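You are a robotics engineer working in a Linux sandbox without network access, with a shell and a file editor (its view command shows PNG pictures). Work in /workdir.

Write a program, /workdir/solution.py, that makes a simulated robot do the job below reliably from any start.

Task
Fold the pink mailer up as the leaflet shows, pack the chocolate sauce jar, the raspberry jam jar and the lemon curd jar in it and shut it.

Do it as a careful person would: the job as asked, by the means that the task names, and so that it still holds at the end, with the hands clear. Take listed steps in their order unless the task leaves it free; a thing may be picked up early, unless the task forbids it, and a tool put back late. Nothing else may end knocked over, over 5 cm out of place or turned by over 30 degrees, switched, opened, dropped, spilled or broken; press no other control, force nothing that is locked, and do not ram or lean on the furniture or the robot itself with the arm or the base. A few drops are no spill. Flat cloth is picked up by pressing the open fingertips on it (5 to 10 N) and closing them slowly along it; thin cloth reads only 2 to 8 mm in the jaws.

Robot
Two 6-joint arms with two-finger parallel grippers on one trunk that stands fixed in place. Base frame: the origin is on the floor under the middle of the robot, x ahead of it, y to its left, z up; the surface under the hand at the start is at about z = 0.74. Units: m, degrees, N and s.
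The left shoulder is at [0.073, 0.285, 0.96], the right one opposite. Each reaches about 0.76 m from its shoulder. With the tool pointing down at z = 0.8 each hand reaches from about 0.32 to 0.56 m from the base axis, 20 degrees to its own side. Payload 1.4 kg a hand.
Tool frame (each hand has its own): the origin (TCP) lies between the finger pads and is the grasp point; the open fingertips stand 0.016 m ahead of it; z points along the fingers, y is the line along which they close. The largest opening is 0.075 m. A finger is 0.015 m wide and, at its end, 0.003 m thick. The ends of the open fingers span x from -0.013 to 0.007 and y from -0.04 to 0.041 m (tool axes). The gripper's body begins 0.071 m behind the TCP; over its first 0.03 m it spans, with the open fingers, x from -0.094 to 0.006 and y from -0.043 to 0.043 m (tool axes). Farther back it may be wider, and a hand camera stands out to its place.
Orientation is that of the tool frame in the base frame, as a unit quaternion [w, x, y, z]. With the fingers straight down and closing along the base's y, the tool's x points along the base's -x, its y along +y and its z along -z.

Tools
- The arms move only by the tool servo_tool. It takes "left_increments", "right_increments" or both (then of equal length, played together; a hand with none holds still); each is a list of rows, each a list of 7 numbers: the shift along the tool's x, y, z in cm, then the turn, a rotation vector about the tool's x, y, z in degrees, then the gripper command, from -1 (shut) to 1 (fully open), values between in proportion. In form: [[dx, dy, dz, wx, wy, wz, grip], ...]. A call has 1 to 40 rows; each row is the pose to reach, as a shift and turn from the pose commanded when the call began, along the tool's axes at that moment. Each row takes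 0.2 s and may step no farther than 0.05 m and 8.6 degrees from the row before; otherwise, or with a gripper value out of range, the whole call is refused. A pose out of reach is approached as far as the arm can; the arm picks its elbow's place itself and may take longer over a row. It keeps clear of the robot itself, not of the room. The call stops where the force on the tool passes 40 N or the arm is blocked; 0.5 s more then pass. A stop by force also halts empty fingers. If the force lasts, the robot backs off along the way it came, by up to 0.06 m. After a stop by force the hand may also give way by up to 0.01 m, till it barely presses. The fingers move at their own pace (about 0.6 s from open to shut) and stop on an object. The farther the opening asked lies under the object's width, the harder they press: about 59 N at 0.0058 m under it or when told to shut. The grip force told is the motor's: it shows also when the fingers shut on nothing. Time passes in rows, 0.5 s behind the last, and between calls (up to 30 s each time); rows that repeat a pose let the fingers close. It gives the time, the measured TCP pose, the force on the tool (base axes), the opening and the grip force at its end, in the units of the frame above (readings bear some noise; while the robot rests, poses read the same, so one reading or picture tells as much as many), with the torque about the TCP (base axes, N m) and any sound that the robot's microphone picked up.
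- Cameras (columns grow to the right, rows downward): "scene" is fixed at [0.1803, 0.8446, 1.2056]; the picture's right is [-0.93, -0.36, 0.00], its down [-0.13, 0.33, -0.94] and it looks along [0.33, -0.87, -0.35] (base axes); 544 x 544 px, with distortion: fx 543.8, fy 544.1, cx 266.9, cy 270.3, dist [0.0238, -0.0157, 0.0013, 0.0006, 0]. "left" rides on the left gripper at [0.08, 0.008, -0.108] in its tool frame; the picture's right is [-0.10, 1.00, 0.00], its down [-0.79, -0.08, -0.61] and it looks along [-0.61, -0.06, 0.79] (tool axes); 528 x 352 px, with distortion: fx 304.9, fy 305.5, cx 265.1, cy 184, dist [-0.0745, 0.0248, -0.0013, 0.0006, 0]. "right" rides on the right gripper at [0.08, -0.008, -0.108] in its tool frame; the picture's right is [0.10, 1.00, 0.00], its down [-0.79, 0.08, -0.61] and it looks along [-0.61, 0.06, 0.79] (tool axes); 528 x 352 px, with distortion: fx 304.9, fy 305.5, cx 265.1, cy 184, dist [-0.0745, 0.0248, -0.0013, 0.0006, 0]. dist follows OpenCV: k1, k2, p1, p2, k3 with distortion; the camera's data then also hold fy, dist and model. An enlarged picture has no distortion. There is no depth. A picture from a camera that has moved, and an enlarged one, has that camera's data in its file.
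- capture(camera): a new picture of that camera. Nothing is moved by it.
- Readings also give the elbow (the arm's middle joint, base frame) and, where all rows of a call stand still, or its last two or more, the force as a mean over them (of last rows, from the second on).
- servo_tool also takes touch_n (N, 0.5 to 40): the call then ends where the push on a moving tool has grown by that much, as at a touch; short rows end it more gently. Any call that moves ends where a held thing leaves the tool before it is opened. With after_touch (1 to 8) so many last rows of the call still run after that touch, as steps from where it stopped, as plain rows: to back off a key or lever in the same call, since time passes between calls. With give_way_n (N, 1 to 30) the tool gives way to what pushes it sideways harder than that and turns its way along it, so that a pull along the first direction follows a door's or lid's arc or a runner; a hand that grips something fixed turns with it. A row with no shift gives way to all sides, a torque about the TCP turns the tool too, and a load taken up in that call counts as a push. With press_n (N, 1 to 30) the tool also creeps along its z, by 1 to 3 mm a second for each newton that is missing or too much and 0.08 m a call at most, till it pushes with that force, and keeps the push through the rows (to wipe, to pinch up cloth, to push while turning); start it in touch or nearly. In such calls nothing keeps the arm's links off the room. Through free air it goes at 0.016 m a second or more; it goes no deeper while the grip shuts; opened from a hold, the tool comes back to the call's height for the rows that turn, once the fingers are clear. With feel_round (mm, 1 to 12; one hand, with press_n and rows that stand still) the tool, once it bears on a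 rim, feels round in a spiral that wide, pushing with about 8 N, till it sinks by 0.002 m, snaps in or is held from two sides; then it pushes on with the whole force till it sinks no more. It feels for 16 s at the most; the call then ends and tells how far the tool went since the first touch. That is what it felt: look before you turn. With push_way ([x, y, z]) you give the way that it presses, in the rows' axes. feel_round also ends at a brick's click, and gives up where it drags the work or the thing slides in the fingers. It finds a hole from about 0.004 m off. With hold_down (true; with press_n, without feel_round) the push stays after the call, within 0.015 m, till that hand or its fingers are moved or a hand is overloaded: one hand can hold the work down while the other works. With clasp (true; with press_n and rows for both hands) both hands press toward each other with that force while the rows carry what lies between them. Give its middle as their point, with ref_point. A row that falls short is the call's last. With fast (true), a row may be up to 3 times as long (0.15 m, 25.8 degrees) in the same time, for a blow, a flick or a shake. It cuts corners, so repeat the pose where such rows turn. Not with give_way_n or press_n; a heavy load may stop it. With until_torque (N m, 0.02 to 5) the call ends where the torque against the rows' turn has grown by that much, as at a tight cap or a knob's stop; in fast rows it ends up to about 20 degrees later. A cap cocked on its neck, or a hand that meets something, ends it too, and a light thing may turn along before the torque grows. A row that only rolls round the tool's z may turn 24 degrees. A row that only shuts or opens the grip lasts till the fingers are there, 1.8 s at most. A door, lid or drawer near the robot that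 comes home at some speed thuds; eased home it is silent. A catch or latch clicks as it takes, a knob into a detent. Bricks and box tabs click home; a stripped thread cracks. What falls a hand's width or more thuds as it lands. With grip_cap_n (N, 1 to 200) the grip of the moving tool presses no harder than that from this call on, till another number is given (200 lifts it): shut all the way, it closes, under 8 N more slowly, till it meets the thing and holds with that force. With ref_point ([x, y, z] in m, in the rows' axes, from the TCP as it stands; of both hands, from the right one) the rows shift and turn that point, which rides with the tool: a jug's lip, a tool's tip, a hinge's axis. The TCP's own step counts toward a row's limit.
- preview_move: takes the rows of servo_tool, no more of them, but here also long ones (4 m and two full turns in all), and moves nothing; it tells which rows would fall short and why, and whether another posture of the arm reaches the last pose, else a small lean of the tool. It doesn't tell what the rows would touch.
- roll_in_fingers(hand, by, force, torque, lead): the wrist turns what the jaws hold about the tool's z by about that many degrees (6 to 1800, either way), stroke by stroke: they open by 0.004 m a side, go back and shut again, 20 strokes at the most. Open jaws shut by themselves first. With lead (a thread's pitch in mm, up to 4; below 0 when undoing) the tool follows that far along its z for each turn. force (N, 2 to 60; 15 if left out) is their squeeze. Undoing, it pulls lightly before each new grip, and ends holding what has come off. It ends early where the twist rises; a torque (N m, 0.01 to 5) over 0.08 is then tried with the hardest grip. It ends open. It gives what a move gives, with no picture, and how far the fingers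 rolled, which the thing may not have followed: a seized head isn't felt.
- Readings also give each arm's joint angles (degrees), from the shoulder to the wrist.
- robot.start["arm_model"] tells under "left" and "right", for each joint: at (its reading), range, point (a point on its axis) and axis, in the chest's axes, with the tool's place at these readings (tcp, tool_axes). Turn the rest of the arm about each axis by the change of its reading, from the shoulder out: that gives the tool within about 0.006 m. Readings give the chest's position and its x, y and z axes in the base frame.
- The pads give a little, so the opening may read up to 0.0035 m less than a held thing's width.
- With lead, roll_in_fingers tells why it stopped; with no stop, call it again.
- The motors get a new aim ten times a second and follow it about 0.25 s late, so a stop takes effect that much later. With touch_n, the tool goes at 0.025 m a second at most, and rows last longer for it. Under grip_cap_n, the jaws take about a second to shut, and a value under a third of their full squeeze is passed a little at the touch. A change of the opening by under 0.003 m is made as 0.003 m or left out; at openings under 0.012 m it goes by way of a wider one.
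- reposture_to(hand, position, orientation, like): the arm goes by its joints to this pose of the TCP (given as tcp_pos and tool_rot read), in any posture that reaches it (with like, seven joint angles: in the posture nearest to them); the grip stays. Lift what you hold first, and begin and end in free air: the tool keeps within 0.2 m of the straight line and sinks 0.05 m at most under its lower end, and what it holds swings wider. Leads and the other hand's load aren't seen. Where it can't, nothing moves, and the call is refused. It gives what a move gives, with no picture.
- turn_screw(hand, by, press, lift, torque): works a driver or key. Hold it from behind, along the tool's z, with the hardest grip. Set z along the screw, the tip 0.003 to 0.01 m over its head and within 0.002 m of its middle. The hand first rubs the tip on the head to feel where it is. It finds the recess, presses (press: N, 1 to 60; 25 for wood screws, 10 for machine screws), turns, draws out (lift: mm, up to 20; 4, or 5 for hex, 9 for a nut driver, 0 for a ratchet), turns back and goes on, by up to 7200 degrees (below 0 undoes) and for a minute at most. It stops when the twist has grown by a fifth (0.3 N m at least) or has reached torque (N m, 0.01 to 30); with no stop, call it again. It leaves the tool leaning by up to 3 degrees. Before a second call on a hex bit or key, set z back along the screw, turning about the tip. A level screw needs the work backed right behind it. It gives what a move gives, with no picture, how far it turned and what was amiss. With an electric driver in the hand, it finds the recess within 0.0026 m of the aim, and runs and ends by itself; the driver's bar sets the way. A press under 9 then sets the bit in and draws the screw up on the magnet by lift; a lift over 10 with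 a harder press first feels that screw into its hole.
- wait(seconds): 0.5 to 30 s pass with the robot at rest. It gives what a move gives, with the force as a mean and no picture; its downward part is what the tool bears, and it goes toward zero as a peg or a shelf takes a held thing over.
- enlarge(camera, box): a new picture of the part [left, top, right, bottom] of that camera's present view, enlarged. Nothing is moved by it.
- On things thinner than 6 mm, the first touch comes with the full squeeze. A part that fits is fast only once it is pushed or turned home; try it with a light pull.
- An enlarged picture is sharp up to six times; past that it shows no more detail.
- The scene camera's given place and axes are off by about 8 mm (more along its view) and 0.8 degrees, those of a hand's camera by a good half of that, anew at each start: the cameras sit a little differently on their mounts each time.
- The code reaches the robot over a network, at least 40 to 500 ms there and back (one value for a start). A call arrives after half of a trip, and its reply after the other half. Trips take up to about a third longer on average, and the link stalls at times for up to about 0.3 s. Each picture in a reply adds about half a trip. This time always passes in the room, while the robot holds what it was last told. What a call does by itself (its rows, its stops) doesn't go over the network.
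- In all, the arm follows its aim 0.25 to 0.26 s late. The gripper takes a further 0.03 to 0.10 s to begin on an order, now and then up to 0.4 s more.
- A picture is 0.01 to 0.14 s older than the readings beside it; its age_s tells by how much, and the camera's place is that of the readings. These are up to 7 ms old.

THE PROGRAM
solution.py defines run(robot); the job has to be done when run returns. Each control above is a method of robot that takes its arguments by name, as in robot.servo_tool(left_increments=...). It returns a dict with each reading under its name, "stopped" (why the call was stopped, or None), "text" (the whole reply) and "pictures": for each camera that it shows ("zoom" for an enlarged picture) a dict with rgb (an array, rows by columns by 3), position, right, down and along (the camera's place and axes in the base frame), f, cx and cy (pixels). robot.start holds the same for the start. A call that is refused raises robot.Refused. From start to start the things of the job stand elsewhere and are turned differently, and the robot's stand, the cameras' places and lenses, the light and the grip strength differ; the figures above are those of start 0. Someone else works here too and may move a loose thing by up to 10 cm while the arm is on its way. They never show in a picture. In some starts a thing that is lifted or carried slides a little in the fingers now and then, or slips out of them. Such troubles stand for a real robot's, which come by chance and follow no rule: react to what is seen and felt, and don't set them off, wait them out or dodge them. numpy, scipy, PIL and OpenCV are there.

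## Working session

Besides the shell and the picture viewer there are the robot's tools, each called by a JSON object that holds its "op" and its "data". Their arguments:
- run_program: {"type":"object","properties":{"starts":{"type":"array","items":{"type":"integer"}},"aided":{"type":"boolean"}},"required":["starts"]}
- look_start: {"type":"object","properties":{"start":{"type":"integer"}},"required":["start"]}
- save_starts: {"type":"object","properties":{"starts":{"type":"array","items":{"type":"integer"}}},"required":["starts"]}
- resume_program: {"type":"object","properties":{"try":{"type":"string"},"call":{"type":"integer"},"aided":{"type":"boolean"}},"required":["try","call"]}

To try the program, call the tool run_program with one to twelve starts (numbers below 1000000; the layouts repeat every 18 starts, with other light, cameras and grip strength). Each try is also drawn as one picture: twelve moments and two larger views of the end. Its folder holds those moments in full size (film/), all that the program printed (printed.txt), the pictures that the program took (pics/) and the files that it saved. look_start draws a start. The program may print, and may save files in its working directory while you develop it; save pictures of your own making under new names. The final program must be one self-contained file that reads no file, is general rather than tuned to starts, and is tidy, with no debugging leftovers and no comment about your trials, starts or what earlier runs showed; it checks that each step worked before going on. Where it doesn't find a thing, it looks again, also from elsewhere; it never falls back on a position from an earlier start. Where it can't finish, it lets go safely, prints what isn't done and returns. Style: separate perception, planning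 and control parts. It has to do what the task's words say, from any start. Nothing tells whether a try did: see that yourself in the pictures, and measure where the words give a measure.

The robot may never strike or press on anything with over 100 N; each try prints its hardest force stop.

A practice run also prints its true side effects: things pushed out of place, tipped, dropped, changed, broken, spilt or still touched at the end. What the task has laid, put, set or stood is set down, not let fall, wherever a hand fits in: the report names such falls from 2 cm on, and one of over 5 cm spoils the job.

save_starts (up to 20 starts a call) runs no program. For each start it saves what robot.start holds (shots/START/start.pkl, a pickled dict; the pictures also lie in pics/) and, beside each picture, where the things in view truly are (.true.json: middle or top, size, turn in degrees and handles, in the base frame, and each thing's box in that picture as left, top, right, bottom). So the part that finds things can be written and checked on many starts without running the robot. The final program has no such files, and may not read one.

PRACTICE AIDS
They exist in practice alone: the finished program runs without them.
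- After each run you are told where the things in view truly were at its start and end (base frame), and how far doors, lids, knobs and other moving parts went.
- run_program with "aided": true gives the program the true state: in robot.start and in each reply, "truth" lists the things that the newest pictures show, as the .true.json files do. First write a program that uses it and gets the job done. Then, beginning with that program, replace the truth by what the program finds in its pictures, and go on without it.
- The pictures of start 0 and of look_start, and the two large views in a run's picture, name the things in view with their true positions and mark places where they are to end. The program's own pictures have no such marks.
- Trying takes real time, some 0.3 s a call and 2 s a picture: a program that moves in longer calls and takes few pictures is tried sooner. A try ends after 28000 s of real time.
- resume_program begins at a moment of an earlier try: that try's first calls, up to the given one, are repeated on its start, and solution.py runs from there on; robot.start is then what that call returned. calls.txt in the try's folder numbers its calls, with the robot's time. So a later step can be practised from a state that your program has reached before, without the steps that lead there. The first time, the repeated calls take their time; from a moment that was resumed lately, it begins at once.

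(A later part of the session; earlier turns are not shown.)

```bash
cd /workdir && wc -l dev/s*.py && cat dev/s3_plan.py
```

```text
  389 dev/s1_geom.py
  372 dev/s2_see.py
  284 dev/s3_plan.py
  220 dev/s4_ctl.py
  666 dev/s5_job.py
    2 dev/sub.py
 1933 total
from s2_see import *

# ----------------------------------------------------------------------------------------------
# Planning: where the work is done, and ways through free air
# ----------------------------------------------------------------------------------------------
SLANTED = Mailer((355, -30, -120))      # the right hand gets at the flat front wall here,
CREASING = Mailer((320, -20, -110))     # under the far end of the lid here,
LOCKING = Mailer((358, 45, -90))        # both hands can lean on the side walls here,
HOME = Mailer((350, 45, -90))           # and get at everything else here
MIDDLE = Mailer((345, 0, -90))
STAND = (155, 855)                      # the robot keeps its hands out of the space behind this x and below this z
REST = ((-250, -20, 200), 60, 15)
OVERVIEWS = [((-130, -30, 235), 90, 0, -12), ((-170, 20, 245), 45, 10, 5), ((-140, 30, 230), 80, 10, -10)]
CALIBRATION_VIEWS = [((-100, 50, 110), 110, -20, -30), ((10, -30, 170), 120, 20, -15), ((-60, -40, 180), 90, 15, 10),
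                     ((-220, 30, 240), 0, 25, 5), ((-100, 50, 150), -10, 20, -10), ((-90, 20, 110), -20, 0, 15)]
LOOKOUTS = [((-125, -65, 150), 85, 22, -33), ((-175, 15, 170), 15, 42, 10)]
INSIDE_VIEW = ((-115, -25, 190), 10, 12, 8)
JAR_LOOKOUTS = [[((-290, -40, 205), 90, -6, 0), ((-290, -20, 250), 90, 20, 0)],
                [((-270, 0, 250), 125, 12, 0), ((-250, 0, 250), 55, 12, 0)], [((-240, -40, 250), 160, -5, 0), OVERVIEWS[0]]]


class Skyline:
    """Height map of what stands on the table, grown by a margin."""
    CELL, ORIGIN, SHAPE, MARGIN = 5., np.array([0, -700]), (180, 280), 20

    def __init__(self, points, floor=0):
        heights = np.full(self.SHAPE, TABLE + floor, np.float32)
        heights[:int(STAND[0] / self.CELL)] = max(STAND[1] + self.MARGIN, TABLE + floor)
        np.maximum.at(heights, self.cells(points), points[:, 2] + self.MARGIN)
        self.heights = cv2.dilate(heights, cv2.getStructuringElement(cv2.MORPH_ELLIPSE, (9, 9)))

    def cells(self, points):
        return tuple(np.clip(np.round((points[:, :2] - self.ORIGIN) / self.CELL).astype(int), 0, np.array(self.SHAPE) - 1).T)

    def lack(self, side, pose, opening, laden=False):
        """How far the hand has to rise from the pose to be above everything."""
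        points = hand_points(side, pose, opening)
        if laden:
            points = np.r_[points, pose[:3, 3] + block((-16, 0, 16), (-16, 0, 16), [-GRIP_HEIGHT])]
        return (self.heights[self.cells(points)] - points[:, 2]).max()

    def route(self, side, angles, pose, opening, laden=False):
        """Poses from the joint angles to above the pose, in one arc over what lies between."""
        way = [arm_chain(side, q)[0] for q in np.linspace(angles, joints_for(side, pose)[0], 9)]
        heights = np.array([p[2, 3] for p in way])
        needed = np.pad(heights + [self.lack(side, p, opening, laden) for p in way], 1, 'edge')
        needed = np.maximum(heights, np.max([needed[:-2], needed[1:-1], needed[2:]], axis=0))
        arc = np.minimum(np.maximum.accumulate(needed), np.maximum.accumulate(needed[::-1])[::-1])
        return [shifted(p, UP * rise) for p, rise in zip(way, arc - heights)]


def ease(side, pose, opening=0):
    """Like comfort, but also counting how far the hand keeps from the robot's stand and from the table's right end."""
    points = hand_points(side, pose, opening)
    stand = (points[:, ::2] - STAND).max(1).min()
    end = points[:, 1].min() - min(-400, pose[1, 3] - 50)
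    return min(comfort(side, pose), stand / 2, end / 2)


def lookout(mailer):
    """The place, near the mailer's, about which the hands can be posed to look at it."""
    return Mailer(np.clip(mailer.place, (350, -20, -90), (380, 50, -90)))


def stations(begin, end, step):
    return np.linspace(begin, end, int(np.ceil(np.max(np.abs(np.subtract(end, begin)) / step))) + 1)


def lookup(table, key):
    return [np.interp(key, list(table), column) for column in zip(*table.values())]


def backed(pose, by):
    return nudge(pose, (0, 0, -by, 0, 0, 0))


# ----------------------------------------------------------------------------------------------
# Planning: strokes on the card
# ----------------------------------------------------------------------------------------------
HEEL = np.array([4, 0, 16.])            # the corner of the fingertips that touches first when the hand is pitched

FINGER_SIDE = np.array([-60, 0, -36.])  # where the fingers' slanted sides are broad
LID_PITCH = 30                          # hands that work at the lid together lean apart by this much

# Ways to hold the card down: (point, head, pitch, roll), opening, force.
ON_BACK_WALL = ((-65, 100, CARD), 45, 35, -20), 0, 14
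ON_FLAP = ((-219, 0, CARD), 0, 28, 0), 70, 18

# Ways to press on the card and drag it: (x, y, head, pitch); the fingers creep on it by a share of the way.
ON_BLANK = [(*spot, *bearing) for spot in ((-200, 0), (-195, 25), (-145, 30), (-126, 86))
            for bearing in ((20, 25), (50, 25), (20, 10), (70, 10))]
IN_TRAY = [(-15, 0, 0, 15)]
DRAG_CREEP = .12

# Pushes that fold one crease: force (below 0 on the inner face), and angle -> (x, y on the panel, head, pitch, roll).
PUSHES = {
    'front': (3.5, {55: (-35, -101, 10, 15, 12), 95: (-35, -101, 10, 15, 5), 125: (-35, -106, 10, 15, 0),
                    165: (-35, -106, 10, 15, 10)}),
    'front ear': (1.3, {-22: (-141, -73, 0, 25, 15), 10: (-141, -72, 0, 32, 20), 45: (-141, -75, 0, 42, 8),
                        90: (-141, -78, 0, 42, 0), 135: (-141, -75, 0, 28, -8), 170: (-141, -71, 0, 15, -16)}),
    'back ear': (1.3, {-22: (-141, 73, 125, -27, -28), 10: (-141, 72, 125, -22, -36), 45: (-141, 75, 130, -16, -40),
                       90: (-141, 78, 145, -9, -38), 135: (-141, 76, 152, -8, -42), 170: (-141, 72, 155, -8, -43)}),
    'lid': (-2.3, {-60: (-70, 205, 60, 25, 5), -40: (-70, 205, 60, 30, 10), -20: (-70, 205, 60, 38, 15),
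                   0: (-70, 205, 60, 45, 20)}),
    'wing': (2.8, {-22: (-131, 172, 90, 0, -40), 10: (-131, 172, 90, 10, -40), 45: (-131, 172, 90, 20, -35),
                   90: (-131, 172, 90, 30, -30), 135: (-131, 172, 90, 40, -20), 170: (-131, 172, 90, 45, -10)})}

# The back wall's angle -> (flex of the lid, x, y on the card, head, pitch, roll).
BACK_STROKE = {10: (7, -70, 246, 90, 10, -42), 40: (7, -64, 246, 90, 15, -42), 70: (7, -62, 246, 90, 15, -42),
               100: (7, -62, 246, 85, 3, -42), 104: (7, -62, 238, 45, 18, -32), 107: (5, -62, 190, 15, 15, -20),
               110: (3, -62, 136, 10, 15, -18), 150: (3, -62, 136, 10, 15, -5)}

# The sum of a side flap's three angles -> (these angles, x on the card, opening, pitch, roll).
SIDE_CREASES = ('outer wall', 'wall top', 'inner wall')
SIDE_STROKE = {14: (12, 1, 1, 216, 0, 15, -45), 54: (45, 5, 4, 216, 0, 20, -45), 84: (75, 5, 4, 216, 0, 25, -40),
               117: (91, 16, 12, 216, 20, 30, -25), 152: (91, 50, 12, 216, 55, 32, -12), 187: (91, 84, 13, 216, 72, 32, 0),
               202: (90, 85, 27, 216, 66, 32, 0), 215: (90, 87, 38, 221, 56, 32, 0), 240: (90, 88, 62, 230, 41, 32, 0),
               250: (90, 88, 72, 229, 30, 32, 0)}


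def sprung(angle):
    """Where a crease comes to rest after it has been folded that far."""
    return .63 * (angle - 18 * np.sign(angle))


def drag_poses(side, mailer, place, spots):
    """Poses, from here to the place, of a hand that presses on the card where it best can, and creeps on it."""
    stops = [mailer.at(mailer.place + share * (place - mailer.place)) for share in np.linspace(-DRAG_CREEP, 1 + DRAG_CREEP, 6)]
    ways = [[m.hand(side, (x, y, CARD), head, pitch, 0, HEEL) for m in stops] for x, y, head, pitch in spots]
    return max(ways, key=lambda way: min(12, *(min(ease(side, pose), (pose[0, 3] - 210) / 2) for pose in way)))


def flip_goal(side, mailer, roll, opening, jaw, down=0, push=0, share=1., rise=0):
    """One fingertip stands by the front wall's crease; the other, rolled up about it, is at the wall's edge."""
    at = finger_tip(1, opening) + (4, 0, 0)
    pose = mailer.hand(side, (25, -50.5, CARD + rise), 0, 18, -roll, at)
    return Goal(pose, jaw, mailer.vector(side, (0, push, -down)), at * (1, -side * share, 1))


def front_pinch(side, mailer, x, angle, radius=32, pitch=18, down=0, jaw=0):
    """A pinch on the front wall, `radius` from its crease, when the wall stands at the angle."""
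    point = mailer.but({'front': angle}).point('front', (x, -56.5 - radius, 0))
    pose = mailer.hand(side, point, 0, pitch, 90 - angle - mailer.angles['base'], HEEL)
    return Goal(pose, jaw, -down * UP, HEEL + (0, 0, radius))


def push_goal(side, mailer, name, angle, load=0):
    force, stroke = PUSHES[name]
    x, y, *bearing = lookup(stroke, angle)
    return mailer.but({named(side, name): angle}).against(side, name, (x, y), *bearing, abs(force) * load, face=np.sign(force))


def back_goal(side, mailer, angle, load=0):
    flex, x, y, *bearing = lookup(BACK_STROKE, angle)
    name = 'tuck' if y > 229 else 'lid' if y > 120 else 'back'
    folded = mailer.but({'base': 0, 'back': angle, 'lid': min(flex, flex * load), 'tuck': 0})
    return folded.against(side, name, (x, y), *bearing, load * 180 / (y - 56.5))


def side_goal(side, mailer, fold, load=0):
    """The inner finger on the side flap, whose three creases together are folded that far."""
    *angles, x, jaw, pitch, roll = lookup(SIDE_STROKE, fold)
    folded = mailer.but({part(side, name): angle for name, angle in zip(SIDE_CREASES, angles)})
    return folded.against(side, 'inner wall', (-x, 0), 90, pitch, roll, load, jaw, finger_tip(-1, jaw) + (3, 0, 0))


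def hook_path(side, mailer, goal, height):
    """From beside the card to a goal under one of its panels, with the fingertip no lower than the height."""
    pose = shifted(goal.pose, UP * max(0, TABLE + height - apply(goal.pose, goal.at)[2]))
    return [Goal(shifted(pose, mailer.vector(side, shift)), goal.jaw) for shift in ((-35, 10, 55), (-38, 0, 4), (0, 0, 0))]


def ear_press(side, mailer, share, down=0, rise=0):
    """The slanted sides of the fingers on the upper corners of both ears; closing by this share draws their walls upright."""
    rear, front = (mailer.but({part(LEFT, name): 90}).point(part(LEFT, name), (-126, y, 0)) for name, y in (('back ear', 115), ('front ear', -115)))
    *point, jaw = lookup({0: (-100, (rear[1] + front[1]) / 2, 65 + rise, OPENING), 1: (-100, 0, 61, 36)}, share)
    return Goal(mailer.hand(side, point, 180, -34, 0, FINGER_SIDE), jaw, -down * UP, FINGER_SIDE)


def wall_prop(side, mailer, angle, load=0):
    """The outer finger of the open hand on the outer wall, the inner one above a flap that is already curled."""
    jaw, roll = lookup({50: (72, -45), 90: (56, -25)}, angle)
    folded = mailer.but({part(side, 'outer wall'): angle})
    return folded.against(side, 'outer wall', (-153, 0), 90, 32, roll, load, jaw, finger_tip(1, jaw) + (3, 0, 0))


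def wall_clamp(side, mailer, jaw, height, pitch=47, down=0):
    """The fingers astride the doubled side wall, so aslant that the palm comes to lie on it."""
    pose = mailer.hand(side, (-98, (pitch - 32) * 2.6, height), 90, pitch, 0, HEEL)
    return Goal(pose, jaw, -down * UP, (0, 0, -71))


def tuck_pinch(side, mailer, lid, tuck, jaw=0, down=0):
    folded = mailer.but({'lid': lid, 'tuck': tuck})
    pose = folded.hand(side, folded.point('tuck', (-50, 246, 0)), 0, 35, lid + tuck, HEEL)
    return Goal(pose, jaw, mailer.vector(side, (0, *(-down * polar(90 + lid)))), (4, 0, 32))


def straddle(side, mailer, lid, tuck, push=0, down=0, wide=0):
    """One fingertip on the tuck and the other on the lid or, `wide` open, above it."""
    folded = mailer.but({'lid': lid, 'tuck': tuck})
    front, rear = folded.point('tuck', (-15, 271, -CARD / 2)), folded.point('lid', (-15, 196, -CARD / 2))
    roll = np.degrees(np.arctan2(*(rear - front)[:0:-1]))
    jaw = wide or min(norm(rear - front), OPENING)
    at = finger_tip(-1, jaw) + (3, 0, 0)
    pose = mailer.hand(side, front, 0, LID_PITCH, max(roll, np.interp(lid, (-25, 45), (14, 4))), at)
    return Goal(pose, jaw, mailer.vector(side, (0, push, -down)), at * (1, -side, 1))


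def lid_press(side, mailer, lid, roll, jaw, down):
    """The rear fingertip on the lid."""
    at = finger_tip(1, jaw) + (3, 0, 0)
    pose = mailer.hand(side, mailer.but({'lid': lid}).point('lid', (-15, 196, -CARD / 2)), 0, LID_PITCH, roll, at)
    return Goal(pose, jaw, -down * UP, at * (1, -side, 1))


def backstop(side, mailer, y, z):
    """The open hand behind the box, its near finger at y."""
    return mailer.hand(side, (-25, y + 22 + OPENING / 2, z), 0, LID_PITCH, 0, HEEL)


# ----------------------------------------------------------------------------------------------
# Planning: jars
# ----------------------------------------------------------------------------------------------
GRIP_HEIGHT = 24.
SLOTS = [(-48, 11), (0, -11), (48, 11)]
UPRIGHT, ASLANT = (25, 30, 36), (25, 30, 36, 45)        # pitches of a hand that fit in the box, and all that are used
PARKING = np.array([(x, y) for x in range(260, 501, 10) for y in (*range(-340, -200, 10), *range(200, 411, 10))], float)


def jar_cloud(place):
    ring = JAR_RADIUS * polar(np.arange(0, 360, 30)).T
    return np.array([(x, y, z) for x, y in ring for z in (0, JAR_HEIGHT / 2, JAR_HEIGHT)]) + (*place, TABLE)


def free_slot(slot, taken):
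    """The place in the box nearest to the slot that leaves room beside the jars in it."""
    spots = np.array(block(range(-54, 55), range(-12, 13), [0]))[:, :2]
    room = np.min([np.full(len(spots), 51), *(norm(spots - other) for other in taken)], axis=0)
    return spots[np.argmax(3 * room - norm(spots - slot))]


def jar_side(place):
    return LEFT if place[1] > 0 else RIGHT


def jar_grasp(side, place, things, pitches):
    """The best pose in which to hold a jar that stands at the place among other things, and the reach left over."""
    things = cKDTree(things)

    def rated(head, pitch):
        pose = frame(hand_rotation(head, pitch), (*place, TABLE + GRIP_HEIGHT))
        room = things.query(hand_points(side, pose, OPENING), distance_upper_bound=20)[0].min()
        reach = min(ease(side, shifted(pose, rise * UP), OPENING) for rise in (0, 60))
        return min(reach, 8) + min(room, 20) / 2 - abs(head) / 45 - pitch / 10, pose, reach
    return max((rated(head, pitch) for head in range(-90, 91, 15) for pitch in pitches), key=lambda r: r[0])[1:]


def pitch_of(pose):
    return np.degrees(np.arccos(-pose[2, 2]))


def needed_room(mailer):
    """Points of the table that the card or a low hand passes over, from now on."""
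    legs = [(mailer, SLANTED, {}), (SLANTED, CREASING, {}), (CREASING, HOME, {'back': 80})]
    points = [Mailer(p, angles).cloud()[::2] for a, b, angles in legs for p in stations(a.place, b.place, (25, 25, 5))]
    hands = [(RIGHT, goal) for goal in hook_path(RIGHT, CREASING, back_goal(RIGHT, CREASING, 8), 6)]
    for side in BOTH:
        hands += [(side, goal) for goal in hook_path(side, HOME, side_goal(side, HOME, 14), 8)]
        hands += [(side, push_goal(side, HOME.but({'back': 60}), 'back ear', angle)) for angle in (-25, 10, 45)]
    points = np.concatenate(points + [hand_points(side, goal.pose, 0) for side, goal in hands])
    return cKDTree(points[points[:, 2] < TABLE + JAR_HEIGHT + 10, :2])


def handy(place):
    """Whether a jar can be taken there with a hand that fits in the box."""
    return jar_grasp(jar_side(place), place, np.zeros((1, 3)), UPRIGHT)[1] > 3


def parking_spot(place, others, room):
    """Where a jar should wait, out of the way and within easy reach."""
    spots = PARKING[np.sign(PARKING[:, 1]) == np.sign(place[1])]
    free = np.min([room.query(spots)[0], *(norm(spots - other) - 35 for other in others)], axis=0)
    return spots[np.argmax(np.minimum(free, JAR_RADIUS + 40) - norm(spots - place) / 30)]
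```

```bash
cd /workdir && cat dev/s4_ctl.py
```

```text
from s3_plan import *

# ----------------------------------------------------------------------------------------------
# Control
# ----------------------------------------------------------------------------------------------
TRIM_LIMIT = np.array([3, 3, 3, 8, 8, 8.])


def rep(*a, **k): pass                                                                  # DEV
class Trouble(Exception):
    """A step did not go as it should."""


def as_goals(path):
    return [goal if isinstance(goal, Goal) else Goal(goal) for goal in (path if isinstance(path, list) else [path])]


class Arm:
    """One soft arm: turns true poses and forces into commands, and readings into true poses."""

    def __init__(self, side, start):
        self.side, self.name = side, part(side).strip()
        self.offset, self.trim, self.laden, self.adrift = np.zeros(6), np.zeros(6), False, False
        self.read(start)
        self.command, self.jaw, self.goal = self.reading, OPENING, Goal(self.reading)
        self.mount = self.nominal_mount = inverse(self.reading) @ camera_pose(start['pictures'][self.name])

    def read(self, reply):
        w, x, y, z = reply[self.name + '_tool_rot']
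        self.reading = frame(Rotation.from_quat([x, y, z, w]).as_matrix(), np.array(reply[self.name + '_tcp_pos']) * 1000)
        self.opening = reply[self.name + '_gripper_width'] * 1000
        self.load = np.array(reply[self.name + '_contact_force'])

    @property
    def angles(self):
        read, asked = joints_for(self.side, self.reading)[0], joints_for(self.side, self.command)[0]
        return read + self.offset + FLEX * (gravity_torques(self.side, read) - STIFFNESS * (asked - read))

    @property
    def pose(self):
        return arm_chain(self.side, self.angles)[0]

    def miss(self, at=TIP):
        """From the tool's point to where the goal wants it."""
        return apply(self.goal.pose, at) - apply(self.pose, at)

    def aim(self, goal):
        angles = joints_for(self.side, goal.pose)[0]
        torque = joint_torques(*arm_chain(self.side, angles)[1:], apply(goal.pose, goal.at), goal.force)
        sag = FLEX * (gravity_torques(self.side, angles) - torque)
        return arm_chain(self.side, np.clip(angles - self.offset - sag + torque / STIFFNESS + self.trim, JOINT_LOW, JOINT_HIGH))[0]

    def learn(self, gain=1.):
        """Integral action: lean further toward the goal by what is still missing."""
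        missing = joints_for(self.side, self.goal.pose)[0] - self.angles
        self.trim = np.clip(self.trim + gain * missing, -TRIM_LIMIT, TRIM_LIMIT)


class Rig:
    """Both arms and their cameras."""

    def __init__(self, robot):
        self.robot, self.clicks = robot, 0
        self.arms = {side: Arm(side, robot.start) for side in (LEFT, RIGHT)}

    def move(self, paths, step=30, swing=7, hold=0, **options):
        """Take each hand through its goals, together, in rows of `step` mm and `swing` degrees."""
        paths = {side: as_goals(path) for side, path in paths.items()}
        aims = []
        for k in range(max(map(len, paths.values()))):
            aims.append({})
            for side, path in paths.items():
                arm = self.arms[side]
                arm.goal = path[min(k, len(path) - 1)]
                jaw = aims[k - 1][side][1] if k else arm.jaw
                aims[k][side] = (arm.aim(arm.goal), jaw if arm.goal.jaw is None else arm.goal.jaw)
        rows, held = aims + aims[-1:] * hold, {side: (arm.command, arm.jaw) for side, arm in self.arms.items()}
        while rows:
            rows = self.spaced(rows, step, swing)
            done, halted = self.play(rows[:40], options)
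            rows = [held | row for row in rows[done:] or rows[-1:]] if halted else rows[done:]

    def spaced(self, aims, step, swing):
        rows = [{side: (self.arms[side].command, None) for side in aims[0]}]
        for aim in aims:
            last = rows[-1]
            spans = np.array([difference(last[side][0], aim[side][0]) for side in aim])
            count = int(np.ceil(max(norm(spans[:, :3]).max() / step, norm(spans[:, 3:]).max() / swing, .5) - .02))
            rows += [{side: (between(last[side][0], pose, (i + 1) / count), jaw) for side, (pose, jaw) in aim.items()} for i in range(count)]
        return rows[1:]

    def play(self, rows, options):
        """Run one call; tells how many of its rows are done, and whether a yielding card in the jaws halted it."""
        increments = {self.arms[side].name + '_increments':
                      [[*map(float, difference(self.arms[side].command, row[side][0]) / (10, 10, 10, 1, 1, 1)),
                        float(np.clip(2 * row[side][1] / OPENING - 1, -1, 1))] for row in rows] for side in rows[0]}
        try:
            reply = self.robot.servo_tool(**increments, **options)
        except self.robot.Refused as refusal:
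            raise Trouble(f'a move was refused: {refusal}') from None
        stopped = reply['stopped'] or ''
        self.clicks += len(re.findall(r'\bclick\b', reply['text']))
        for side, arm in self.arms.items():
            arm.read(reply)
            if side in rows[0]:
                arm.command, arm.jaw = rows[-1][side]
            if stopped:
                arm.command, arm.adrift = arm.reading, True
        short = [side for side in rows[0] if not stopped and self.arms[side].name + ' hand out of reach' in reply['text']]
        for side in short:
            self.anchor(side)
        if 'left the tool' in stopped:
            laden = [self.arms[side] for side in rows[0] if self.arms[side].laden]
            if not laden:
                return int(re.search(r'row (\d+)', stopped)[1]), True
            for arm in laden:
                arm.laden = False
        if stopped or short and max(map(float, re.findall(r'short by ([\d.]+) m', reply['text'])), default=1) > .025:
            raise Trouble(stopped or 'a pose was out of reach')
        return len(rows), False

    def anchor(self, side):
        """Command an absolute pose, after the robot has cut a move short by an unknown amount."""
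        arm = self.arms[side]
        for pose in (shifted(backed(arm.reading, by), UP * by) for by in (3, 12, 30)):
            x, y, z, w = map(float, Rotation.from_matrix(pose[:3, :3]).as_quat())
            try:
                arm.read(self.robot.reposture_to(hand=arm.name, position=(pose[:3, 3] / 1000).tolist(), orientation=[w, x, y, z]))
            except self.robot.Refused:
                continue
            arm.command, arm.adrift = pose, False
            return
        arm.command = arm.reading

    def settle(self, sides, within=1.2, tries=3):
        """Work off what the joints' friction left of the way to the goals."""
        for _ in range(tries):
            late = [side for side in sides if norm(self.arms[side].miss()) > within]
            if not late:
                break
            for side in late:
                self.arms[side].learn(.9)
            self.move({side: self.arms[side].goal for side in late}, hold=1)

    def reach(self, paths, within=1.2, **options):
        for side in paths:
            self.arms[side].trim = np.zeros(6)
        self.move(paths, hold=1, **options)
        self.settle(list(paths), within)
        if any(norm(self.arms[side].miss()) > 15 for side in paths):
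            raise Trouble('a hand did not get to its place')

    def follow(self, side, goals, gain=.7, **options):
        """Go through goals one by one against a load, leaning into it as far as it takes."""
        for goal in as_goals(goals):
            self.arms[side].learn(gain)
            self.move({side: goal}, **options)

    def grip(self, side, jaw, squeeze=200):
        goal = self.arms[side].goal
        self.move({side: Goal(goal.pose, jaw, goal.force, goal.at)}, grip_cap_n=squeeze)

    def nip(self, side, jaws):
        """Close the fingers to each of the openings in turn, and part them again."""
        goal = self.arms[side].goal
        self.move({side: [Goal(goal.pose, jaw + slack, goal.force, goal.at) for jaw in jaws for slack in (0, 5)]}, grip_cap_n=200)

    def sweep(self, side, goals, back=(), gain=.7):
        """Push a panel through the goals, and let it come back gently."""
        for k, goal in enumerate(goals + goals[-1:] * 3):
            if k > len(goals) and norm(self.arms[side].miss()) < 6:
                break
            self.follow(side, goal, gain, step=12)
            rep(side, 'sweep', 2)
        self.arms[side].trim = np.zeros(6)
        if back:
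            self.move({side: back}, step=12)
            rep(side, 'sprung')

    def press(self, poses, force, jaw=0):
        """Set fingertips down at the poses and lean on them."""
        self.reach({side: Goal(shifted(pose, 8 * UP), jaw, at=HEEL) for side, pose in poses.items()}, step=20)
        self.move({side: [Goal(shifted(pose, -2 * UP), at=HEEL), Goal(pose, force=-force * UP, at=HEEL)] for side, pose in poses.items()},
                  step=5, hold=1)

    def lift_off(self, *sides, by=60):
        poses = {side: self.arms[side].pose for side in sides}
        for side in sides:
            self.arms[side].trim = np.zeros(6)
        self.move({side: [pose, shifted(pose, 8 * UP)] for side, pose in poses.items()}, step=6)
        self.move({side: shifted(pose, by * UP) for side, pose in poses.items()})

    def withdraw(self, side, by=60):
        arm = self.arms[side]
        arm.trim, pose = np.zeros(6), arm.pose
        self.move({side: [pose, backed(pose, 10)]}, step=5)
        self.move({side: backed(pose, by)}, step=20)

    def let_go(self, side, jaw=30):
        self.grip(side, jaw)
        self.withdraw(side, 70)

    def travel(self, paths, skyline):
        """Go over the skyline to each path's first goal, and on."""
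        routes = {}
        for side, path in paths.items():
            arm, goals = self.arms[side], as_goals(path)
            arm.trim = np.zeros(6)
            if arm.adrift and not arm.laden:
                self.anchor(side)
            way = skyline.route(side, arm.angles, goals[0].pose, max(arm.opening, goals[0].jaw or 0), arm.laden)
            routes[side] = [Goal(way[0])] + [Goal(pose, goals[0].jaw) for pose in way[1:]] + goals
        self.move(routes, step=45, swing=8)

    def look(self, side, reply=None):
        """What a hand's camera sees now, or saw in the reply, without the other hand."""
        arm, other = self.arms[side], self.arms[-side]
        picture = (reply or self.robot.capture(camera=arm.name))['pictures'][arm.name]
        view = View(picture, arm.pose @ arm.mount, arm.mount, arm.opening)
        return view.without(apply(other.pose, solid) for solid in hand_solids(other.opening))
```

```bash
cd /workdir && sed -n 1,330p dev/s5_job.py
```

```text
from s4_ctl import *

# ----------------------------------------------------------------------------------------------
# The job
# ----------------------------------------------------------------------------------------------
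JARS = ('raspberry jam jar', 'chocolate sauce jar', 'lemon curd jar')
def cheat(*a): pass                                                                     # DEV
def checkpoint(*a): pass                                                                # DEV


class Unfinished(Exception):
    """A step failed however often it was tried."""


class Job:
    def __init__(self, robot):
        self.rig, self.mailer = Rig(robot), None
        self.jars, self.packed = {}, {}         # name -> place on the table; name -> place in the mailer's frame
        self.carried = None                     # name of the jar in hand, and the pose it was taken at
        self.doubts = set()                     # creases that were worked on since the last survey
        self.latched = set()                    # sides whose tabs have clicked
        self.touched = self.startled = False
        self.onlookers = set()

    # ---- Moving about ----

    def things(self, but=None):
        """Points all over what stands on the table."""
        jars = [jar_cloud(place) for name, place in self.jars.items() if name != but]
        return np.concatenate([self.mailer.cloud() if self.mailer else np.zeros((0, 3)), *jars])

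    def travel(self, paths, floor=0):
        """Go over everything on the table; a hand that has only been looking gets out of the way."""
        paths, self.onlookers = {side: MIDDLE.hand(side, *REST) for side in self.onlookers} | paths, set()
        self.rig.travel(paths, Skyline(self.things(), floor))

    def approach(self, paths, floor=0):
        """Travel to just short of the card; before the first touch after a survey, see that it still lies there."""
        self.travel(paths, floor)
        if not self.touched:
            self.touched = True
            self.rig.move({side: self.rig.arms[side].goal for side in paths})
            fit = Fit(self.without_jars([self.rig.look(side) for side in paths]), self.mailer).refined({}, (4, 4, 1.5))
            note('   glance %.2f %.2f %.0f' % (fit.agreement, fit.cover, fit.score), fit.mailer.place - self.mailer.place)
            self.confirm(fit.agreement > .4 and fit.cover > .7 and norm(fit.mailer.place - self.mailer.place) < 8, 'mailer')

    def confirm(self, there, what):
        """Break off if a glance misses the thing, unless a full look has just found it after such a glance."""
        self.startled = not there and not self.startled
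        if self.startled:
            raise Trouble(f'the {what} seems to have been moved')

    def rest(self, *sides):
        self.travel({side: MIDDLE.hand(side, *REST) for side in sides}, 150)

    def look_from(self, stand, spots, sides=BOTH, floor=100):
        views = []
        for spot in spots:
            self.travel({side: Goal(stand.hand(side, *spot), OPENING) for side in sides}, floor)
            self.rig.move({side: self.rig.arms[side].goal for side in sides})
            views += [self.rig.look(side) for side in sides]
        self.onlookers = set(sides)
        return views

    # ---- Looking ----

    def calibrate(self, views):
        """Find the blank, and from views of it the errors of both arms' joints and cameras; tells if they agree."""
        arms = self.rig.arms
        self.mailer = Mailer(search_mailer(views, {}, (380, 0, -90), (190, 260, 63)))
        self.rest(*BOTH)
        stand, shots, mount_fits = Mailer(np.clip(self.mailer.place, (320, -60, -90), (370, 60, -90))), [], {}
        for side, arm in arms.items():
            for spot in CALIBRATION_VIEWS:
                shots.append((side, *self.look_from(stand, [spot], [side], 90), arm.angles - arm.offset))
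            mount_fits[side] = fit_mount([view for s, view, _ in shots if s == side], arm.nominal_mount)
            self.rest(side)
        for _ in range(2):
            sightings = [(side, angles, *found) for side, view, angles in shots if (found := locate_camera(view, self.mailer))]
            if min(sum(s[0] == side for s in sightings) for side in BOTH) < 2:
                return False
            offsets, mounts, self.mailer, errors = solve_calibration(
                sightings, {side: arm.nominal_mount for side, arm in arms.items()}, mount_fits, self.mailer)
            note('calibration', errors, self.mailer.place)
            for side, view, angles in shots:
                view.camera = arm_chain(side, angles + offsets[side])[0] @ mounts[side]
        if len(errors) < 9 or errors.max() > 5:
            return False
        for side, arm in arms.items():
            arm.offset, arm.mount = offsets[side], mounts[side]
        cheat(self, 'frame')                                                            # DEV
        return True

    def find_blank(self):
        views = [self.rig.look(side, self.rig.robot.start) for side in BOTH]
        for spots in (OVERVIEWS[:1], OVERVIEWS[:2], OVERVIEWS):
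            if self.calibrate(views + self.look_from(MIDDLE, spots, floor=200)):
                return
            views = []
        raise Unfinished('finding the mailer')

    def without_jars(self, views, but=None):
        places = self.jars | {name: apply(self.mailer.pose, (*spot, 0))[:2] for name, spot in self.packed.items()}
        return [view.without(jar_cloud(place) for name, place in places.items() if name != but) for view in views]

    def survey(self):
        """Look where the mailer lies and how its creases stand."""
        for last, spots in ((False, LOOKOUTS), (False, OVERVIEWS[:2]), (True, LOOKOUTS)):
            views = self.look_from(lookout(self.mailer), spots)
            fit = recognise(self.without_jars(views), self.mailer, self.doubts)
            note('   survey %.2f %.2f' % (fit.agreement, fit.cover))
            self.mailer = fit.mailer
            if fit.sound and spots is LOOKOUTS or last and fit.agreement > .55 and fit.cover > .7:
                self.doubts, self.touched = set(), False
                cheat(self, 'mailer')                                                   # DEV
                return
        raise Unfinished('finding the mailer')

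    def spot(self, place):
        return self.mailer.local(LEFT, (*place, TABLE))[:2]

    def in_box(self, place):
        return self.locked(LEFT) and (np.abs(self.spot(place)) < (82, 42)).all()

    def saw_jar(self, name, place):
        if self.in_box(place):
            self.packed[name] = self.spot(place)
            self.jars.pop(name, None)
        else:
            self.jars[name] = place
            self.packed.pop(name, None)

    def find_jars(self):
        """Look for every jar that is not packed: by its colour or, if glare hides that, as the one jar that is left."""
        views, missing = [], [name for name in JARS if name not in self.packed]
        for spots, sure in zip(JAR_LOOKOUTS, (.45, .4, .3)):
            views += self.look_from(MIDDLE, spots) if missing else []
            for name in list(missing):
                if (place := find_jar(views, name, sure)) is not None:
                    self.saw_jar(name, place)
                    missing.remove(name)
            if len(missing) == 1:
                bare = [view.without(self.mailer.panels()) for view in self.without_jars(views, missing[0])]
                if (place := find_jar(bare, None, .46)) is not None:
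                    self.saw_jar(missing.pop(), place)
        if missing:
            raise Unfinished('finding the ' + ' and the '.join(missing))

    def check_packing(self):
        """Look into the box for the jars that should be in it, and around it for the others."""
        views = self.look_from(lookout(self.mailer), [INSIDE_VIEW])
        self.survey()
        for name in set(JARS) - set(self.jars):
            place = find_jar(views, name, .3, self.mailer.place[:2], (100, 100), TABLE + CARD)
            if place is not None and self.in_box(place) and norm(self.spot(place) - self.packed.get(name, np.inf)) > 12:
                self.saw_jar(name, place)
        self.find_jars()

    def expect(self, angles):
        self.mailer = self.mailer.but(angles)
        self.doubts |= set(angles)

    # ---- Taking hold of the card ----

    def hold(self, side, how):
        spot, jaw, force = how
        pose = self.mailer.hand(side, *spot, HEEL)
        self.approach({side: Goal(shifted(pose, 70 * UP), jaw)}, 80)
        self.rig.press({side: pose}, force, jaw)
        rep(side, 'hold')

    def pinch(self, side, pose, jaw, what):
        rig = self.rig
        self.approach({side: Goal(backed(pose, 60), jaw)}, 80)
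        rig.reach({side: pose}, step=20, within=2.5)
        rig.grip(side, 0, 60)
        rep(side, 'pinched ' + what)
        if not 1.2 < rig.arms[side].opening < 5:
            raise Trouble(f'the {what} is not in the fingers')

    def pinch_front(self, side, x=-65, pitch=25):
        angle = self.mailer.angles['front']
        self.pinch(side, front_pinch(side, self.mailer, x, (angle + max(angle, 88)) / 2, pitch=pitch).pose, 40, 'front wall')

    def hold_front(self, side, down=6):
        self.pinch_front(side)
        self.rig.move({side: front_pinch(side, self.mailer, -65, 90, 32, 25, down)}, swing=5, hold=1)
        self.expect({'front': 90})

    def hold_ears(self, side):
        rig, m = self.rig, self.mailer
        self.approach({side: ear_press(side, m, 0, rise=60)})
        rig.reach({side: ear_press(side, m, 0, rise=12)}, step=20, within=2)
        self.expect({'front': 90, 'back': 90})
        rig.move({side: [ear_press(side, m, 0), ear_press(side, m, 0, 9)]}, step=5, hold=1)
        rep(side, 'on ears', at=FINGER_SIDE)
        for share in (.25, .5, .75, 1):
            rig.move({side: ear_press(side, m, share, 13)}, step=8, grip_cap_n=20, hold=1)
            rep(side, 'ears %.2f' % share, at=FINGER_SIDE)

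    def hold_tuck(self, side):
        m = self.mailer
        lid = m.angles['lid']
        tuck = max(m.angles['tuck'], 4 - lid)
        offset = m.vector(side, (0, .45 * (tuck - m.angles['tuck']), 0))
        self.pinch(side, shifted(tuck_pinch(side, m, lid, tuck).pose, offset), 60, 'tuck')
        self.expect({'lid': -20, 'tuck': max(tuck, 24)})
        self.rig.move({side: tuck_pinch(side, m, -20, max(tuck, 24), 0, 5)}, hold=1)

    # ---- Moving the mailer ----

    def bring(self, station, within=(18, 25, 7)):
        self.ensure('moving the mailer', lambda: (np.abs(self.mailer.place - station.place) < within).all(),
                    lambda: self.move_mailer(station.place), tries=7)

    def move_mailer(self, place, x=-55):
        """Drag the flat blank; take the tray by its front wall, unless that is too near the robot."""
        if self.angle('front') < 60:
            return self.drag(place, BOTH, ON_BLANK, 5)
        ends = self.mailer, self.mailer.at(place)
        room, side = max((min(ease(s, front_pinch(s, m, x, 88).pose, 40) for m in ends), s) for s in BOTH)
        if room < 8 and self.mailer.place[0] < place[0] - 40 and not self.packed:
            return self.drag(np.r_[place[:2], self.mailer.place[2]], [side], IN_TRAY, 8)
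        self.pinch_front(side, x, 18)
        self.slide(place, side, x)
        self.rig.let_go(side)

    def drag(self, place, sides, spots, force):
        rig, way = self.rig, place - self.mailer.place
        place = self.mailer.place + way / np.ceil((norm(way[:2]) + 3.5 * abs(way[2])) / 200)
        ways = {side: drag_poses(side, self.mailer, place, spots) for side in sides}
        self.approach({side: Goal(shifted(ways[side][0], 50 * UP), 0) for side in sides}, 80)
        rig.press({side: ways[side][0] for side in sides}, force)
        self.mailer = self.mailer.at(place)
        for k in (1, 2, 3, 4, 5, 5):
            goals = {}
            for side in sides:
                way = (ways[side][k] - rig.arms[side].pose)[:3, 3] * (1, 1, 0)
                rig.arms[side].learn(.5)
                goals[side] = Goal(ways[side][k], force=force * (.4 * way / max(norm(way), 4) - UP))
            rig.move(goals, step=12)
        rig.lift_off(*sides, by=80)

    def slide(self, place, side, x):
        stops = [self.mailer.at(p) for p in np.linspace(self.mailer.place, place, 5)]
        self.mailer = stops[-1]
        self.rig.reach({side: [front_pinch(side, m, x, 88) for m in stops]}, step=12, swing=4, within=2)

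    # ---- Front and back walls ----

    def flip_front(self, side=RIGHT):
        """Lift the flat front wall by its edge with one pad while the other fingertip stands in its crease."""
        self.bring(SLANTED, (9, 12, 4))
        rig, arm, m = self.rig, self.rig.arms[side], self.mailer
        self.expect({'front': sprung(112)})

        def stance(*how, **more):
            return flip_goal(side, m, *how, **more)
        wide, lifted = 74, m.angles['front'] > 20
        self.approach({side: stance(-2.5, wide, wide, rise=90)})
        rig.reach({side: stance(-2.5, wide, wide, rise=8)}, step=20)
        rig.move({side: stance(-2.5, wide, wide, rise=-2)}, step=5)
        for _ in range(6):
            press, jaw = 14 if lifted else 20, 43
            rig.move({side: stance(-2.5, wide, wide, press, 0, .35)}, step=12, swing=5, hold=1)
            rig.move({side: [stance(-2.5, 69, j, press, 4, .7) for j in np.linspace(wide - 4, jaw, 7)]}, grip_cap_n=10, hold=2)
            if lifted:
                rig.grip(side, jaw := 0, 14)
            rep(side, 'closed', at=finger_tip(1, arm.opening))
            grasp = arm.opening + 2
            if grasp > jaw + 10:
                rig.move({side: [stance(roll, grasp, jaw, *lookup({15: (press, 4), 38: (12, -1), 65: (10, -2.5)}, roll))
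                                 for roll in np.linspace(2, 52, 6)]}, swing=6, grip_cap_n=15)
                lifted |= arm.opening > jaw + 4
                rep(side, 'rolled', at=finger_tip(1, arm.opening))
            if arm.opening < (20 if jaw else 42):
                break
            rig.move({side: [stance(18, grasp, jaw, 12), stance(18, wide - 2, wide - 2, 12)]}, swing=5, hold=1)
        else:
            raise Trouble('the front wall would not lift')
        rig.move({side: front_pinch(side, m, 25, 90, 5, down=8)}, grip_cap_n=60, hold=2)
        rep(side, 'pinched')
        rig.move({side: [front_pinch(side, m, 25, angle, 5, down=down) for angle, down in ((112, 7), (90, 5), (62, 0))]}, swing=5)
        rig.let_go(side, 24)

    def fold_front(self, side=RIGHT):
        rig, m = self.rig, self.mailer
        self.pinch_front(side, 25, 18)
        self.expect({'front': sprung(145)} | {part(s, 'front ear'): -6 for s in BOTH})
        rig.move({side: [front_pinch(side, m, 25, angle, down=6) for angle in stations(m.angles['front'], 120, 15)]}, swing=6)
        for angle in (135, 150):
            rig.move({side: front_pinch(side, m, 25, angle, down=7)}, swing=5, hold=1)
            rep(side, 'overbent')
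        rig.move({side: [front_pinch(side, m, 25, angle, down=down) for angle, down in ((130, 5), (105, 3), (88, 1))]}, swing=6)
        rig.let_go(side)

    def break_back(self, side=RIGHT, x=-55):
        """Break the back crease by lifting the base while the back wall is held down."""
        rig = self.rig
        self.pinch_front(side, x, 18)
        self.slide(CREASING.place, side, x)
        m = self.mailer
        self.hold(-side, ON_BACK_WALL)
        self.expect({'back': 15})

        def lifted(angle, force=0):
            goal = front_pinch(side, m.but({'base': angle}), x, 86)
            return Goal(goal.pose, 0, m.vector(side, (0, *(force * polar(90 - angle)))), goal.at)
        rig.sweep(side, [lifted(a, 2) for a in np.linspace(12, 46, 4)], [lifted(a) for a in (36, 28, 20)])
        rig.withdraw(-side, 30)
        rig.move({side: [lifted(12), lifted(0, -1)]}, step=12)
        rig.let_go(side)

    def fold_back(self, side=RIGHT, top=150):
        """Hook the far end of the lid, swing it over and press the back wall down after it."""
        if self.angle('back') < 10:
            self.break_back(side)
        self.hold(-side, ON_FLAP)
        rig, m = self.rig, self.mailer.but({'base': 0})
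        rest = m.angles['back']
        path = hook_path(side, m, back_goal(side, m, rest - 6), 6)
        self.travel({side: path[0]})
        rig.reach({side: path[1:]}, step=20, within=3)
        self.expect({'base': 0, 'back': sprung(145), 'lid': m.angles['lid']})
        angles = [a for a in (*range(20, 101, 16), 104, 107, 110, 121, 132, 142, top) if a > rest]
        rig.sweep(side, [back_goal(side, m, a, ramp(a - rest, -10, 40)) for a in angles],
                  [back_goal(side, m, a) for a in (140, 125, 110, 107, 104, 100, 84, 66)], .6)
        rig.move({side: shifted(rig.arms[side].goal.pose, m.vector(side, (-45, 0, 60)))})
        rig.withdraw(-side)
```

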